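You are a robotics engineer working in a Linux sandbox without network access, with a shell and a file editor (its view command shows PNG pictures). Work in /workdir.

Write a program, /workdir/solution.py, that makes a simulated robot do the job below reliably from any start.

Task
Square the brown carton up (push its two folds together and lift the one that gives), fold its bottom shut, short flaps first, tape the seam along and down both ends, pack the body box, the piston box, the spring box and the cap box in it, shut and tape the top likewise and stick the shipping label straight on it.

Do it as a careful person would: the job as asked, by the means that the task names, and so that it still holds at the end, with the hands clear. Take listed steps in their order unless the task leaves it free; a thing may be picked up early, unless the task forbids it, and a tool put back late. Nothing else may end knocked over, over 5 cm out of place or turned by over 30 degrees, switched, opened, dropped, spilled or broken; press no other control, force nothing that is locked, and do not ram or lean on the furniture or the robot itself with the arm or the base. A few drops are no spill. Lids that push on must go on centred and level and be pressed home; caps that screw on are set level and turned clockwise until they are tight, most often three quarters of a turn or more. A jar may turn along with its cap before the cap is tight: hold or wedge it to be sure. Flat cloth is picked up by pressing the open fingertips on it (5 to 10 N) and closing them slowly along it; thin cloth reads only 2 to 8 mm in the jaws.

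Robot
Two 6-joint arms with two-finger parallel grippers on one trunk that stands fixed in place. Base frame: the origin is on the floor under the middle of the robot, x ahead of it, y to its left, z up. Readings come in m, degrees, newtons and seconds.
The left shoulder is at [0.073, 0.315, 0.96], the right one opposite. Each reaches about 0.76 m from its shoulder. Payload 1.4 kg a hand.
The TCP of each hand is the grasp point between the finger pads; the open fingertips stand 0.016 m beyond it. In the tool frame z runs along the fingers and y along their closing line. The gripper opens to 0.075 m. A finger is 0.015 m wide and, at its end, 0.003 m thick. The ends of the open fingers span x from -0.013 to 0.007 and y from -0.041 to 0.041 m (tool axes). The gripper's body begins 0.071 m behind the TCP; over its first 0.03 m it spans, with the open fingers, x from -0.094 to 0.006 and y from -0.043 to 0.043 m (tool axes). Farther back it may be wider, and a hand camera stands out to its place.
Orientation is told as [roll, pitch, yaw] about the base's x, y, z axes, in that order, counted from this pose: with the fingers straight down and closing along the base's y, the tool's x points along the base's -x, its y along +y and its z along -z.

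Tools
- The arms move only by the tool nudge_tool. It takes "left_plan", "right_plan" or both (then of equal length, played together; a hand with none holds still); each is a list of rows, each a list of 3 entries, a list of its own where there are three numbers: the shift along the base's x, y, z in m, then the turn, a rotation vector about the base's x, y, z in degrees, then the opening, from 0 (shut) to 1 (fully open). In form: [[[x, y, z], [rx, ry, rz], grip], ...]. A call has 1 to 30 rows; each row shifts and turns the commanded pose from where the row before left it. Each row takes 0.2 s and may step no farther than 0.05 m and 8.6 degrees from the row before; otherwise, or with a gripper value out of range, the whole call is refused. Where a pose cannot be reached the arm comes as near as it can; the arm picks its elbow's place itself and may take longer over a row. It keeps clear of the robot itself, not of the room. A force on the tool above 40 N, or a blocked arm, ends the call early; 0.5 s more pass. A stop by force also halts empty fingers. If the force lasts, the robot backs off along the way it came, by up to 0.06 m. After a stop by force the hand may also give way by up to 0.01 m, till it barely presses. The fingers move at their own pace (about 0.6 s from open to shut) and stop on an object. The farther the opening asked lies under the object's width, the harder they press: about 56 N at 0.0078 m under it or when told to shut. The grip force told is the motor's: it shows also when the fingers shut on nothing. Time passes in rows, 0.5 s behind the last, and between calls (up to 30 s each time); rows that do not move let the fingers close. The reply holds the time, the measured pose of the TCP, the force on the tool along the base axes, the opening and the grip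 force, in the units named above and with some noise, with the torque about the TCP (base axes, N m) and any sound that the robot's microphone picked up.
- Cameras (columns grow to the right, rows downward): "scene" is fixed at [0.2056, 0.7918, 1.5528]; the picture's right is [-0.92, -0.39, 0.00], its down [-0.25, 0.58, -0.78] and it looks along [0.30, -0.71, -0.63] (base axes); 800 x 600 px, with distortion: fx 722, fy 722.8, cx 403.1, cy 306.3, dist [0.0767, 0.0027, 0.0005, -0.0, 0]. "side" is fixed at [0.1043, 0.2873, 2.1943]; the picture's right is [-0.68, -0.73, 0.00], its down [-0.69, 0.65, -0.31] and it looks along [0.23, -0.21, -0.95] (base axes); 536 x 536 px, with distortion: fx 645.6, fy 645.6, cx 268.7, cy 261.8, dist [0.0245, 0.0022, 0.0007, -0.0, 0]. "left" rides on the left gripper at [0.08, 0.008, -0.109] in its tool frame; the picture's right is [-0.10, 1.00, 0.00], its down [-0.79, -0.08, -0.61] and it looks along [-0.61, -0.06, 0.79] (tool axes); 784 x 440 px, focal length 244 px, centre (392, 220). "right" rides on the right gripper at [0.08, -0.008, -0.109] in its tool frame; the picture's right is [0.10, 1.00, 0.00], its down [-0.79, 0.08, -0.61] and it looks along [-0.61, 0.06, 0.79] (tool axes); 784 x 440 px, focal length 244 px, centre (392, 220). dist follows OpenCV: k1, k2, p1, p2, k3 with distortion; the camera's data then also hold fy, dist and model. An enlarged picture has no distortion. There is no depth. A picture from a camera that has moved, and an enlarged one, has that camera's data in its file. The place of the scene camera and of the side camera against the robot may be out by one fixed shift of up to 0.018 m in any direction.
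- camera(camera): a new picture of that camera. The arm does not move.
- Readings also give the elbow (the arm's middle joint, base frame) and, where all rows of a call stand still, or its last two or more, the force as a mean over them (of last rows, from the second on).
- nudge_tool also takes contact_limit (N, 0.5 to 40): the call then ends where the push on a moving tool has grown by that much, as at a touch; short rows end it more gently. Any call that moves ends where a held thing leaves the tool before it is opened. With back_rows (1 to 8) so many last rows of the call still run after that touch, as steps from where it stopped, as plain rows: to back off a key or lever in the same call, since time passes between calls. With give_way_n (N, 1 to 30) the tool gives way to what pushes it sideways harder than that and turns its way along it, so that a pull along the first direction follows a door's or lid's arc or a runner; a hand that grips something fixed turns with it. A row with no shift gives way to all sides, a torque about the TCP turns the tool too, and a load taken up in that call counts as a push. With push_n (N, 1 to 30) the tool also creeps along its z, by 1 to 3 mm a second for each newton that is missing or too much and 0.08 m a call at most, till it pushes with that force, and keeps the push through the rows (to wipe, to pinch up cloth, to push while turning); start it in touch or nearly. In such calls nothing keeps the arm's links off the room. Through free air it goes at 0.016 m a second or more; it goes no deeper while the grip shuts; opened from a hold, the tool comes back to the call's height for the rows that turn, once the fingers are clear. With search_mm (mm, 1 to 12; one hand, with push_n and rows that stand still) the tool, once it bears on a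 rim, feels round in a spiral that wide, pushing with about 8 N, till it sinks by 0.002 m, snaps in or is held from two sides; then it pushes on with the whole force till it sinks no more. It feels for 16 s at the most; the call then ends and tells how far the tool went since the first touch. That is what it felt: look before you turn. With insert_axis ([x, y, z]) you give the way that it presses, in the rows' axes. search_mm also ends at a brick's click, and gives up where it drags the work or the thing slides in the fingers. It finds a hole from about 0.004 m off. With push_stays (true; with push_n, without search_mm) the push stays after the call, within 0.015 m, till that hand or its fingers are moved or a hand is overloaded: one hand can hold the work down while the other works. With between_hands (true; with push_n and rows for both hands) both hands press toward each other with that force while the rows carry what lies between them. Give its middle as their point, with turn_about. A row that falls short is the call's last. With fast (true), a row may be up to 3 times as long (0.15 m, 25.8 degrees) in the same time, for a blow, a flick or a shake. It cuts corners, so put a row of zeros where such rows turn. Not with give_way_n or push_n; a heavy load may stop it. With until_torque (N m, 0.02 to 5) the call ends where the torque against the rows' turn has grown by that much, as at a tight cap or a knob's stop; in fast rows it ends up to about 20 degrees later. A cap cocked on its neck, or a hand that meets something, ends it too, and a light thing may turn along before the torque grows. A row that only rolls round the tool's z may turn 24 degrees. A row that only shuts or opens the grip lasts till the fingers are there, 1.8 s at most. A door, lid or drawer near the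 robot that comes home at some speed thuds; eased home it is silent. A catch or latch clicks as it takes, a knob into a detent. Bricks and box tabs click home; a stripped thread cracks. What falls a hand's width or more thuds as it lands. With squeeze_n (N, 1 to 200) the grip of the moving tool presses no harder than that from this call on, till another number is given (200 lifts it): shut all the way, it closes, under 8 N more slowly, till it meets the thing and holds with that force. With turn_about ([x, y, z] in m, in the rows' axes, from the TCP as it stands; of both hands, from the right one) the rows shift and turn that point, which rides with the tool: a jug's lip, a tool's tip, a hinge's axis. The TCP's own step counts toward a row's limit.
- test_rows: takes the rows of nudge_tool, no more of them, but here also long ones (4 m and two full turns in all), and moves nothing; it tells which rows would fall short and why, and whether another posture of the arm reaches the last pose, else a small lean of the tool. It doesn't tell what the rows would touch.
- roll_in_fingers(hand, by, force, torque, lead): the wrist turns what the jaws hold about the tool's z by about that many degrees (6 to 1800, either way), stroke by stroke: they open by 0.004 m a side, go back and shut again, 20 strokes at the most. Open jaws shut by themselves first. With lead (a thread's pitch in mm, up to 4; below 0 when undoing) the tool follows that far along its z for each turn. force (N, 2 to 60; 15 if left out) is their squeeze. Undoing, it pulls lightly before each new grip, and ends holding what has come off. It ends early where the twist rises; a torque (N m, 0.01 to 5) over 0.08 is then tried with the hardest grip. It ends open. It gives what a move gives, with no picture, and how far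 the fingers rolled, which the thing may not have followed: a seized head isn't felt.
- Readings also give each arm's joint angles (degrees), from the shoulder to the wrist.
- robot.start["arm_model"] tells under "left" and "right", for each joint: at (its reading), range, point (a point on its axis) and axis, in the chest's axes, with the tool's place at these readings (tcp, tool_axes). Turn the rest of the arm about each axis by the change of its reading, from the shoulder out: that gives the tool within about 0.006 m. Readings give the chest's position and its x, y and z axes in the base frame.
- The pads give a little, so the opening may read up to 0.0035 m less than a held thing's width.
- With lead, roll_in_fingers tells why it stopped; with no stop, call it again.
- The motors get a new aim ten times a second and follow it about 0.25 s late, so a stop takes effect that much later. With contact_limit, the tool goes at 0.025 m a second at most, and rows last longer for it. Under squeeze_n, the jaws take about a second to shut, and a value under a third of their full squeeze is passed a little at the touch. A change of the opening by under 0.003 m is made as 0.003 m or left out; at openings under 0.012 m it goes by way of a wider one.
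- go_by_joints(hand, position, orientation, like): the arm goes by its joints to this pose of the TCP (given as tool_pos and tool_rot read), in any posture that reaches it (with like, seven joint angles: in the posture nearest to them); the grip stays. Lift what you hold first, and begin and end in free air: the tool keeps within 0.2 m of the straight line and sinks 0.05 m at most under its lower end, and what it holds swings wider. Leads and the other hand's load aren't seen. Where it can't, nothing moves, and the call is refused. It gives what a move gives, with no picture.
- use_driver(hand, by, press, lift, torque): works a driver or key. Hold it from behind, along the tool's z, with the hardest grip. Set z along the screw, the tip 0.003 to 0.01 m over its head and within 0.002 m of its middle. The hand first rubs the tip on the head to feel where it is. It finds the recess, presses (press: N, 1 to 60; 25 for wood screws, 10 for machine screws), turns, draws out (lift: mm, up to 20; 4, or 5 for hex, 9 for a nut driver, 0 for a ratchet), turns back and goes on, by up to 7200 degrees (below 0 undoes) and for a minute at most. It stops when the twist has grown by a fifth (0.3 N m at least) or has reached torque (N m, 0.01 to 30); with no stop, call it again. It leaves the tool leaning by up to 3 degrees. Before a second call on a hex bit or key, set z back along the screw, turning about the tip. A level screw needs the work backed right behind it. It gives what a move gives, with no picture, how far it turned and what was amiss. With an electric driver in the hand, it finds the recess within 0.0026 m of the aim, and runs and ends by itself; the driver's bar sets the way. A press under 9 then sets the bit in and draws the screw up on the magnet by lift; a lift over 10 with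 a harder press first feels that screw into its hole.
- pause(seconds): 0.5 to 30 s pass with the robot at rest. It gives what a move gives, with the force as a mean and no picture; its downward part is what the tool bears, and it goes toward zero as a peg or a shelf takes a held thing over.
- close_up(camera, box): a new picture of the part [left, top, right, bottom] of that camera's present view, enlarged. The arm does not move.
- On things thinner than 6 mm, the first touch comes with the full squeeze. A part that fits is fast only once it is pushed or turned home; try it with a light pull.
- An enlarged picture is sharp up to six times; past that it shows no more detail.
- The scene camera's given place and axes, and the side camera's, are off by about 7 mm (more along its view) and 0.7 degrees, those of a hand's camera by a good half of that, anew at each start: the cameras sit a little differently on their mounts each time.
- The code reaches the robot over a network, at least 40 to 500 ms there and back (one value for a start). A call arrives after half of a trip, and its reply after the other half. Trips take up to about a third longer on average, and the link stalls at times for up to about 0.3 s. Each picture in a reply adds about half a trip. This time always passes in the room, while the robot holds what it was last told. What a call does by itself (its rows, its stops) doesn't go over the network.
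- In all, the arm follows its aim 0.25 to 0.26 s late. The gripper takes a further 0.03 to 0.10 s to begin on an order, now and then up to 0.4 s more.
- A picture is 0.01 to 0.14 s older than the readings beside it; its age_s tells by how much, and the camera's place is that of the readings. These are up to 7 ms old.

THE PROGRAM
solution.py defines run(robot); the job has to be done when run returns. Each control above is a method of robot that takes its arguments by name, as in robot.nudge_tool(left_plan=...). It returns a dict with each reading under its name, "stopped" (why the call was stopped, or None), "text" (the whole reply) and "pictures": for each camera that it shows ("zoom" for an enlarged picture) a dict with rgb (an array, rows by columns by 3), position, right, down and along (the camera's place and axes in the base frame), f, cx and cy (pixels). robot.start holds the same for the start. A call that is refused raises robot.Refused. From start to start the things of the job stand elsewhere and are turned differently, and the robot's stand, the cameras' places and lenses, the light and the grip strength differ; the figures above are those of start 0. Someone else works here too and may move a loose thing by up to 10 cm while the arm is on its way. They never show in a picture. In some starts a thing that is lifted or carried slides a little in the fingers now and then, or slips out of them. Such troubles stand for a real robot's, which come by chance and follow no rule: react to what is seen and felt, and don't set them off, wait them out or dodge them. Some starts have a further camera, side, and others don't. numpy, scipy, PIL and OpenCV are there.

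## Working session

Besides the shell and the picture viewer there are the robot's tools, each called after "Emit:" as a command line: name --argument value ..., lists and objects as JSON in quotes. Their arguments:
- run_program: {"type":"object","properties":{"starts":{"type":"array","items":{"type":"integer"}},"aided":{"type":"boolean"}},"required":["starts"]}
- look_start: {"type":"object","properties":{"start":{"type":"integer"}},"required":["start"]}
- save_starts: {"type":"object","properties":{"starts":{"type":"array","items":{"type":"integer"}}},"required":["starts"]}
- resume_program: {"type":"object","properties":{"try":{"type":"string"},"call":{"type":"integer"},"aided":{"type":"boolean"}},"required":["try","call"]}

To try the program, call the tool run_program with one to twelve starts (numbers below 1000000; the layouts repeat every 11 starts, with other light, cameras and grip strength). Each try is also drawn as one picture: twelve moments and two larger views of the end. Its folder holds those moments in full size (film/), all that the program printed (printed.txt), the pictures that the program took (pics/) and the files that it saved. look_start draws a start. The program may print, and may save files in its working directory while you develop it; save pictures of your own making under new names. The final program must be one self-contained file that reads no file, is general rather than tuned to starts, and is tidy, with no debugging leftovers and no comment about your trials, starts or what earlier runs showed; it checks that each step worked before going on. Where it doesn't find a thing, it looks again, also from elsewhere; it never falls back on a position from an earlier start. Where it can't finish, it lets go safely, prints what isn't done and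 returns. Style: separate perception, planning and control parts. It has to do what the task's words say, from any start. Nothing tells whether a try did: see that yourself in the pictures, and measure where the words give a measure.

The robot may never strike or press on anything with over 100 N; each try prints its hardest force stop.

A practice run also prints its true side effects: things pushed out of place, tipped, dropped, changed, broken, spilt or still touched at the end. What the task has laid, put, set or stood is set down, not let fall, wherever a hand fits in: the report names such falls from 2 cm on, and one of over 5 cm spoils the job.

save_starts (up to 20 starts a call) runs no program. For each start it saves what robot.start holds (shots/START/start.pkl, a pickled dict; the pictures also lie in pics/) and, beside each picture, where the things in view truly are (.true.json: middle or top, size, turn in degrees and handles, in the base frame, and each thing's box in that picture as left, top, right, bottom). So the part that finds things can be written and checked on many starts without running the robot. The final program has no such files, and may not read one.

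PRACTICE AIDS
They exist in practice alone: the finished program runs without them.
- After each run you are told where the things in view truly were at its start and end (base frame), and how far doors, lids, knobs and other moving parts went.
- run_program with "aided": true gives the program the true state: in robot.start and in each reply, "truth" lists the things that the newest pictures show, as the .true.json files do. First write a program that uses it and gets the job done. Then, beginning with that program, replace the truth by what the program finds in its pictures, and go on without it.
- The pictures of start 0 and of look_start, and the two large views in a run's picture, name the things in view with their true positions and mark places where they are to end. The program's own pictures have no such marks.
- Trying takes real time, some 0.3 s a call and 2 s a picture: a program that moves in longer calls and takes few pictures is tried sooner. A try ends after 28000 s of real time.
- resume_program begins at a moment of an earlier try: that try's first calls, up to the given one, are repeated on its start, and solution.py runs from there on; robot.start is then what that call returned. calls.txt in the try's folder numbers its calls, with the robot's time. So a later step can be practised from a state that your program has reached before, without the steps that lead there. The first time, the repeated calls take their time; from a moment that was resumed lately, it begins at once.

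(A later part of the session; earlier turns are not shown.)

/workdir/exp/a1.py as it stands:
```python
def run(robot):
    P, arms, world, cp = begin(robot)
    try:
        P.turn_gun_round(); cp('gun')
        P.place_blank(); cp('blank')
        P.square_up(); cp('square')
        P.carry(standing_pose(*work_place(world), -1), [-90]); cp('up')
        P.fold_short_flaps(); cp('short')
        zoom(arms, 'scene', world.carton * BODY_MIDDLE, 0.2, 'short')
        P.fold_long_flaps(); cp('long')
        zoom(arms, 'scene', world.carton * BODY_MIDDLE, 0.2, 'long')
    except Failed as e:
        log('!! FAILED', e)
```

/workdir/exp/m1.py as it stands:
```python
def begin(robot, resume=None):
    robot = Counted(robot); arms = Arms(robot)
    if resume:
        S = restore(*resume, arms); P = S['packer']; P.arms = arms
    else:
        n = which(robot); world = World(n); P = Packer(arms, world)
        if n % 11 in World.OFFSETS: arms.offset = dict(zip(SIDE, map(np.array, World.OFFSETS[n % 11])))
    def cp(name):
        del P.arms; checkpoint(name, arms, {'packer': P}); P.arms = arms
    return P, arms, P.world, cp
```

```bash
cd /workdir && wc -l src/*.py exp/a1.py exp/m1.py tools/* && ls runs | tail -5
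```

```text
  175 src/control.py
   82 src/dev.py
  205 src/geom.py
   10 src/keys.py
   49 src/model.py
  433 src/plan.py
  185 src/space.py
  208 src/steps.py
  189 src/vision.py
   58 src/world_dev.py
   13 exp/a1.py
   10 exp/m1.py
   33 tools/dry.py
   13 tools/fitk.py
    4 tools/last.sh
   24 tools/lib.py
    3 tools/mk.sh
   15 tools/mont.py
   12 tools/off.py
   26 tools/rect.py
 1747 total
020_start16
020_start5
021_start16
021_start3
021_start5
```

```bash
cd /workdir && cat src/geom.py src/space.py src/model.py
```

```text
import itertools
import math
import numpy as np
import cv2
from scipy.spatial.transform import Rotation

# ---------------------------------------------------------------------------
# Geometry
# ---------------------------------------------------------------------------

X, Y, Z = np.eye(3)
TOOL_DOWN = np.diag([-1.0, 1.0, -1.0])


def vec(*values):
    return np.array(values, float)


def unit(v):
    v = np.asarray(v, float)
    return v / math.sqrt(v @ v)


def cross(a, b):
    return vec(a[1] * b[2] - a[2] * b[1], a[2] * b[0] - a[0] * b[2], a[0] * b[1] - a[1] * b[0])


def rot(axis, degrees):
    return cv2.Rodrigues(unit(axis) * math.radians(degrees))[0]


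def rotvec(matrix):
    """Rotation vector of a matrix, in degrees."""
    return np.degrees(Rotation.from_matrix(matrix).as_rotvec())


def from_rotvec(degrees):
    return cv2.Rodrigues(np.radians(np.asarray(degrees, float)))[0]


def wrap(degrees, period=360.0):
    return (degrees + period / 2) % period - period / 2


def heading(v):
    return math.degrees(math.atan2(v[1], v[0]))


def level(degrees):
    return vec(math.cos(math.radians(degrees)), math.sin(math.radians(degrees)), 0)


class Pose:
    """A rigid placement: position p and rotation matrix R."""

    def __init__(self, p=(0, 0, 0), R=None):
        self.p = np.array(p, float)
        self.R = np.eye(3) if R is None else np.array(R, float)

    def __mul__(self, other):
        if isinstance(other, Pose):
            return Pose(self.p + self.R @ other.p, self.R @ other.R)
        return np.asarray(other, float) @ self.R.T + self.p

    def inv(self):
        return Pose(-self.R.T @ self.p, self.R.T)

    def shifted(self, shift):
        return Pose(self.p + np.asarray(shift, float), self.R)

    def backed(self, distance):
        """The same pose, drawn back along its own z."""
        return self.shifted(-distance * self.R[:, 2])

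    def turned(self, axis, degrees, about=None):
        turn = rot(axis, degrees)
        about = self.p if about is None else np.asarray(about, float)
        return Pose(about + turn @ (self.p - about), turn @ self.R)

    def toward(self, other, share):
        turn = from_rotvec(share * rotvec(other.R @ self.R.T))
        return Pose(self.p + share * (other.p - self.p), turn @ self.R)

    def gap(self, other):
        """Distance (m) and angle (degrees) to another pose."""
        return np.linalg.norm(other.p - self.p), np.linalg.norm(rotvec(other.R @ self.R.T))

    def __repr__(self):
        return 'Pose(%s, %s)' % (np.round(self.p, 4).tolist(), np.round(to_rpy(self.R), 1).tolist())


def nudged(pose, values):
    """A pose shifted by the first three values and turned by the rotation vector in the last three."""
    return Pose(pose.p + values[:3], from_rotvec(values[3:6]) @ pose.R)


def from_rpy(rpy):
    return Rotation.from_euler('xyz', rpy, degrees=True).as_matrix() @ TOOL_DOWN


def to_rpy(R):
    return Rotation.from_matrix(R @ TOOL_DOWN).as_euler('xyz', degrees=True)


def axes_zx(z, x):
    """Axes with this z, and x as near to the given direction as it can be."""
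    z = unit(z)
    x = unit(np.asarray(x, float) - z * np.dot(x, z))
    return np.column_stack([x, cross(z, x), z])


def axes_zy(z, y):
    z = unit(z)
    y = unit(np.asarray(y, float) - z * np.dot(y, z))
    return np.column_stack([cross(y, z), y, z])


def aim(yaw, lean=0.0, roll=0.0):
    """Tool axes: fingers down, then leaning out by `lean` toward `yaw`, rolled about their own line."""
    return rot(Z, yaw) @ rot(Y, -lean) @ TOOL_DOWN @ rot(Z, roll)


# ---------------------------------------------------------------------------
# Kinematics
# ---------------------------------------------------------------------------

SIDE = {'left': 1.0, 'right': -1.0}
OTHER = {'left': 'right', 'right': 'left'}
SHOULDER_Z = 0.96
UPPER_ARM, FOREARM, FOREARM_RISE, WRIST, HAND, FINGER_OFFSET = 0.264, 0.245, 0.06, 0.074, 0.1663, 0.044
JOINT_RANGE = np.array([[-148, 173], [-88, 118], [2, 175], [-88, 88], [2, 178], [-118, 118]], float)


def arm_base(hand):
    return vec(0.06, 0.3 * SIDE[hand], SHOULDER_Z)


def chain(hand, q):
    """The tool's pose, and a point on each joint's axis with that axis, at these joint angles."""
    side = SIDE[hand]
    yaw, upper, fore, pitch = np.radians([-side * q[0], q[1], q[1] + q[2] - 90, q[1] + q[2] + q[3] - 90])
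    out, across = vec(math.cos(yaw), math.sin(yaw), 0), vec(-math.sin(yaw), math.cos(yaw), 0)

    def ahead(angle):
        return math.cos(angle) * out - math.sin(angle) * Z

    def above(angle):
        return math.sin(angle) * out + math.cos(angle) * Z

    shoulder = arm_base(hand) + 0.02 * out
    elbow = shoulder + UPPER_ARM * above(upper)
    forearm = elbow + FOREARM * ahead(fore) + FOREARM_RISE * above(fore)
    along, up = ahead(pitch), above(pitch)
    wrist = forearm + WRIST * along
    swing, roll = math.radians(side * (q[4] - 90)), math.radians(-side * q[5])
    z = math.cos(swing) * along + math.sin(swing) * across
    sideways = math.cos(swing) * across - math.sin(swing) * along
    x = math.sin(roll) * sideways - math.cos(roll) * up
    y = math.cos(roll) * sideways + math.sin(roll) * up
    tool = Pose(wrist + HAND * z + FINGER_OFFSET * x, np.array([x, y, z]).T)
    points = np.array([arm_base(hand), shoulder, elbow, forearm, wrist, wrist])
    return tool, points, np.array([-side * Z, across, across, across, side * up, -side * z])


def forward(hand, q):
    return chain(hand, q)[0]


def inverse(hand, pose):
    """Joint angles (elbow up) for a tool pose, and their least distance from a limit in degrees."""
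    side = SIDE[hand]
    w = pose.p - FINGER_OFFSET * pose.R[:, 0] - HAND * pose.R[:, 2] - arm_base(hand)
    yaw = math.atan2(w[1], w[0])
    c, s = math.cos(yaw), math.sin(yaw)
    local = np.array([[c, s, 0], [-s, c, 0], [0, 0, 1]]) @ pose.R
    z = local[:, 2]
    swing = math.asin(max(-1.0, min(1.0, z[1])))
    pitch = math.atan2(-z[2], z[0])
    if pitch < -math.pi / 2:
        pitch += 2 * math.pi
    r = math.hypot(w[0], w[1]) - 0.02 - WRIST * math.cos(pitch)
    h = w[2] + WRIST * math.sin(pitch)
    fore = math.hypot(FOREARM, FOREARM_RISE)
    cosine = (r * r + h * h - UPPER_ARM ** 2 - fore ** 2) / (2 * UPPER_ARM * fore)
    bend = math.acos(max(-1.0, min(1.0, cosine)))
    q2 = math.atan2(r, h) - math.atan2(fore * math.sin(bend), UPPER_ARM + fore * math.cos(bend))
    q3 = bend + math.atan2(FOREARM_RISE, FOREARM)
    q4 = pitch - q2 - (q3 - math.pi / 2)
    down = vec(-math.sin(pitch), 0, -math.cos(pitch))
    roll = math.atan2(np.dot(cross(down, local[:, 0]), z), np.dot(down, local[:, 0]))
    q = np.degrees([-side * yaw, q2, q3, q4, math.pi / 2 + side * swing, -side * roll])
    q[3] = wrap(q[3])
    margin = min(np.min(q - JOINT_RANGE[:, 0]), np.min(JOINT_RANGE[:, 1] - q), math.degrees(bend) - 8)
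    if cosine > 1:
        margin = min(margin, -8 - 200 * (cosine - 1))
    return q, margin


JOINT_STIFFNESS = np.array([80.0, 80.0, 80.0, 10.0, 10.0, 10.0])


def jacobian(hand, q, point):
    """Shift of a point fixed in the tool (rows 0-2) and turn (rows 3-5) for each radian of each joint."""
    tool, points, axes = chain(hand, q)
    return np.vstack([np.cross(axes, tool * point - points).T, axes.T])


# ---------------------------------------------------------------------------
# Planning: room for the arms
# ---------------------------------------------------------------------------

TABLE_Z = 0.74
FULL_OPENING = 0.075
FINGERTIP = vec(0, 0, 0.016)

# Spheres (x, y, z in the tool's axes, radius) that stand for one shut finger and for the rest of the hand.
FINGER_SPHERES = np.array([[-0.003, 0.001, 0.010, 0.006], [-0.007, 0.002, -0.003, 0.010],
                           [-0.014, 0.004, -0.022, 0.016], [-0.024, 0.006, -0.050, 0.024]])
PALM_SPHERES = np.array([
    [-0.020, 0.020, -0.086, 0.028], [-0.020, -0.020, -0.086, 0.028], [-0.068, 0.020, -0.082, 0.028],
    [-0.068, -0.020, -0.082, 0.028], [-0.044, 0, -0.125, 0.040], [-0.044, 0, -0.165, 0.045],
    [0.015, 0, -0.135, 0.013], [0.050, 0, -0.128, 0.013], [0.090, 0, -0.120, 0.028]])
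LINK_SHARES = np.array([(1 - s) * np.eye(4)[i] + s * np.eye(4)[i + 1]
                        for i, n in enumerate((5, 6, 2)) for s in np.linspace(0, 1, n + 1)[1:]])
LINKS = len(LINK_SHARES)
FINGERS = slice(LINKS + len(PALM_SPHERES), LINKS + len(PALM_SPHERES) + 2 * len(FINGER_SPHERES))
KNUCKLES = FINGERS.start + np.array([2, 3, 6, 7])


class Box:
    """A block in the room: its middle and axes, and its half sizes."""

    def __init__(self, frame, half):
        self.frame, self.half = frame, np.array(half, float)

    def moved(self, pose):
        return Box(pose * self.frame, self.half)

    def corners(self):
        return self.frame * (self.half * np.array([(x, y, z) for x in (-1, 1) for y in (-1, 1) for z in (-1, 1)]))


class Room:
    """A set of blocks to keep clear of."""

    def __init__(self, boxes, base=None):
        parts = [np.array(part) for part in zip(*[([box.frame.p], box.frame.R, [box.half]) for box in boxes])]
        if base is not None:
            parts = [np.concatenate(pair) for pair in zip(parts, (base.middles, base.axes, base.halves))]
        self.middles, self.axes, self.halves = parts

    def plus(self, boxes):
        return Room(boxes, self)

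    def gap(self, spheres):
        """Least gap between the spheres and the blocks."""
        over = np.abs((spheres[:, :3] - self.middles) @ self.axes) - self.halves
        outside = np.sqrt((np.maximum(over, 0) ** 2).sum(axis=2)) + np.minimum(over.max(axis=2), 0)
        return (outside - spheres[:, 3]).min()


TABLE = Box(Pose((0.7, 0, TABLE_Z - 0.2)), (0.5, 1.2, 0.2))
TRUNK = [Box(Pose((0, 0, 0.70)), (0.13, 0.44, 0.225)), Box(Pose((-0.02, 0, 1.4)), (0.07, 0.07, 0.5))]


def hand_spheres(opening=0.0, held=None):
    """The hand at this opening (m), with the spheres of what it holds, in the tool's axes."""
    finger = FINGER_SPHERES + (0, opening / 2, 0, 0)
    return np.vstack([PALM_SPHERES, finger, finger * (1, -1, 1, 1)] + ([] if held is None else [held]))


SHUT_HAND, OPEN_HAND = hand_spheres(), hand_spheres(FULL_OPENING)


def arm_spheres(hand, q, shape=SHUT_HAND):
    """Spheres (x, y, z, radius) that stand for the arm and its hand at these joint angles."""
    tool, points, _ = chain(hand, q)
    spheres = np.empty((LINKS + len(shape), 4))
    spheres[:LINKS, :3], spheres[:LINKS, 3] = LINK_SHARES @ points[1:5], 0.044
    spheres[LINKS:, :3], spheres[LINKS:, 3] = tool * shape[:, :3], shape[:, 3]
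    return spheres


def clearance(a, b):
    """Least gap between two sets of spheres."""
    return (np.sqrt(((a[:, None, :3] - b[None, :, :3]) ** 2).sum(axis=2)) - a[:, None, 3] - b[None, :, 3]).min()


def ease(room, left=None, right=None, shapes=None, fingers=None):
    """How freely the arms stand at these poses: 1 is ample, 0 is just enough.

    The fingers, which are meant to touch the work, are only kept clear of the room `fingers`."""
    marks, arms = [], []
    for hand, pose in (('left', left), ('right', right)):
        if pose is not None:
            q, margin = inverse(hand, pose)
            spheres = arm_spheres(hand, q, (shapes or {}).get(hand, SHUT_HAND))
            arms.append(spheres)
            marks += [(margin - 4) / 14, (room.gap(spheres[7:FINGERS.start]) - 0.005) / 0.025,
                      (room.gap(spheres[KNUCKLES]) + 0.006) / 0.01]
            if len(spheres) > FINGERS.stop and fingers is not None:
                marks.append((fingers.gap(spheres[FINGERS.stop:]) - 0.005) / 0.02)
            if fingers is not None:
                marks.append(fingers.gap(spheres[FINGERS]) / 0.015)
    if len(arms) == 2:
        marks.append((clearance(*arms) - 0.035) / 0.04)
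    return blend(marks)


def blend(marks):
    """One mark for many: a little under the least of them."""
    marks = np.asarray(marks, float)
    return marks.min() - math.log(np.exp(8 * (marks.min() - marks)).sum()) / 8


def best(score, bounds, rounds=30, tries=2, enough=0.8):
    """The parameters within the bounds that score highest, by an evolution strategy, and their score."""
    low, high = np.array(bounds, float).T
    chance, count = np.random.default_rng(0), 12 + 3 * len(low)
    weights = np.log(count // 3 + 0.5) - np.log(np.arange(count // 3) + 1)
    weights /= weights.sum()
    top, top_mark = None, -np.inf
    for _ in range(tries):
        middle, spread = np.full(len(low), 0.5), np.eye(len(low)) * 0.09
        for k in range(rounds):
            trials = middle + chance.normal(size=(count * (1 if k else 3), len(low))) @ np.linalg.cholesky(spread).T
            trials = np.clip(trials, 0, 1)
            marks = np.array([score(*(low + trial * (high - low))) for trial in trials])
            order = np.argsort(-marks)[:len(weights)]
            if marks[order[0]] > top_mark:
                top, top_mark = trials[order[0]], marks[order[0]]
            steps = trials[order] - middle
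            middle, spread = middle + weights @ steps, 0.65 * spread + 0.35 * (steps.T * weights) @ steps
            if k > 4 and marks[order[0]] - marks[order[-1]] < 0.015:
                break
        if top_mark > enough:
            break
    return low + top * (high - low), top_mark


def standing_off(room, hand, pose, shift, shape=SHUT_HAND):
    """A free pose for the hand, as near as may be to this pose shifted."""
    def score(*values):
        free = ease(room, **{hand: nudged(pose.shifted(shift), values)}, shapes={hand: shape}, fingers=room)
        return blend([free, 0.5]) - 15 * np.linalg.norm(values[:3]) - 0.02 * np.linalg.norm(values[3:])

    values, mark = best(score, [(-0.025, 0.025)] * 3 + [(-15, 15)] * 3, 10, 1)
    return nudged(pose.shifted(shift), values if mark > score(*[0] * 6) else [0] * 6)


def sweep(stations, step=7.0):
    """Joint angles along straight lines between these, no farther apart than the step."""
    out = [stations[0]]
    for a, b in zip(stations, stations[1:]):
        n = max(1, math.ceil(np.abs((b - a) * (1.5, 1.5, 1.3, 1, 1, 0.7)).max() / step))
        out += [a + (b - a) * (i + 1) / n for i in range(n)]
    return out


def route(hand, start, goal, room, shape, other):
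    """Joint angles for a way through free air past the room and the other arm's spheres, and its least gap."""
    def gap(q):
        spheres = arm_spheres(hand, q, shape)
        return min(room.gap(spheres[7:]), clearance(spheres, other) - 0.025)

    ends = [inverse(hand, pose)[0] for pose in (start, goal)]
    slack = [max(0.0, 0.025 - gap(q)) for q in ends]

    def least(stations):
        way = sweep(stations)
        spare = [max(s * max(0.0, 1 - np.abs(q - end).max() / 14) for s, end in zip(slack, ends)) for q in way]
        return min(gap(q) + s for q, s in zip(way, spare))

    def detour(*p):
        vias = [inverse(hand, Pose(pose.p + p[i:i + 3], pose.toward(far, p[i + 3]).R))
                for pose, far, i in ((start, goal, 0), (goal, start, 4))]
        return [ends[0], vias[0][0], vias[1][0], ends[1]], min(vias[0][1], vias[1][1])

    def score(*p):
        stations, margin = detour(*p)
        if margin < -10:
            return margin / 14 - 5
        return blend([(margin - 4) / 8, least(stations) / 0.02, 1.4]) - 5e-4 * np.abs(np.diff(stations, axis=0)).sum()

    stations = ends
    if least(stations) < 0.02:
        values, _ = best(score, [(-0.14, 0.1), (-0.16, 0.16), (-0.02, 0.2), (0, 0.5)] * 2, 8, 2, 0.4)
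        if detour(*values)[1] > 2:
            stations = max(stations, detour(*values)[0], key=least)
    return sweep(stations), least(stations)


# ---------------------------------------------------------------------------
# The things of the job
# ---------------------------------------------------------------------------

CARD = 0.004
LENGTH, WIDTH, DEPTH, FLAP = 0.21, 0.15, 0.096, 0.076
SHORT_INSET, SHORT_GAP = 0.004, 0.003
GOODS = {'body box': 'red', 'piston box': 'green', 'spring box': 'yellow', 'cap box': 'blue'}
GOODS_HALF = vec(0.024, 0.044, 0.017)


def wall_frames(opening):
    """Each wall's middle on its inner face, in the carton's axes: x round the tube, y along it, z inward.

    The carton's axes lie in the middle of its front wall, whose bottom flap is at -y and whose inside faces +z."""
    up = vec(math.cos(math.radians(opening)), 0, math.sin(math.radians(opening)))
    a, b = vec(-LENGTH / 2, 0, CARD / 2), vec(LENGTH / 2, 0, CARD / 2)
    return {'front': Pose((a + b) / 2), 'right': Pose(b + WIDTH / 2 * up, rot(Y, -opening)),
            'back': Pose((a + b) / 2 + WIDTH * up, rot(Y, 180)), 'left': Pose(a + WIDTH / 2 * up, rot(Y, 180 - opening))}


def carton_boxes(pose, opening, flaps):
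    """The walls and flaps as blocks. `flaps` gives the inward fold of each (wall, end); the bottom end is -1."""
    boxes = {}
    for wall, frame in wall_frames(opening).items():
        short = wall in ('left', 'right')
        half_span, half_depth = (WIDTH if short else LENGTH) / 2, DEPTH / 2 - SHORT_INSET * short
        frame = pose * frame
        boxes[wall] = Box(frame * Pose((0, 0, -CARD / 2)), (half_span, half_depth, CARD / 2))
        for end in (-1, 1):
            hinge = frame * Pose((0, end * half_depth, 0), rot(X, end * flaps.get((wall, end), 0.0)))
            boxes[wall, end] = Box(hinge * Pose((0, end * FLAP / 2, -CARD / 2)), (half_span - SHORT_GAP * short, FLAP / 2, CARD / 2))
    return boxes


TRAY_HALF = vec(0.095, 0.125, 0.0055)
FEEDER_HALF = vec(0.06, 0.059, 0.0375)
LABEL_HALF = vec(0.038, 0.057, 0.0003)
GUN_HEIGHT = 0.029
ROLL, ROLLER, HANDLE = vec(0.03, 0.008, 0), vec(0.142, -0.052, 0), vec(-0.093, -0.015, 0)


def gun_boxes(pose):
    """The tape gun as blocks. Its axes: x from the handle to the nose, z along the axle of the roll."""
    roll = [Box(Pose(ROLL, rot(Z, angle)), (0.052, 0.030, GUN_HEIGHT)) for angle in (0, 60, 120)]
    nose = Box(Pose((0.115, -0.032, 0), rot(Z, -35)), (0.045, 0.015, GUN_HEIGHT))
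    return [box.moved(pose) for box in roll + [nose, Box(Pose(HANDLE), (0.0625, 0.011, 0.017))]]
```

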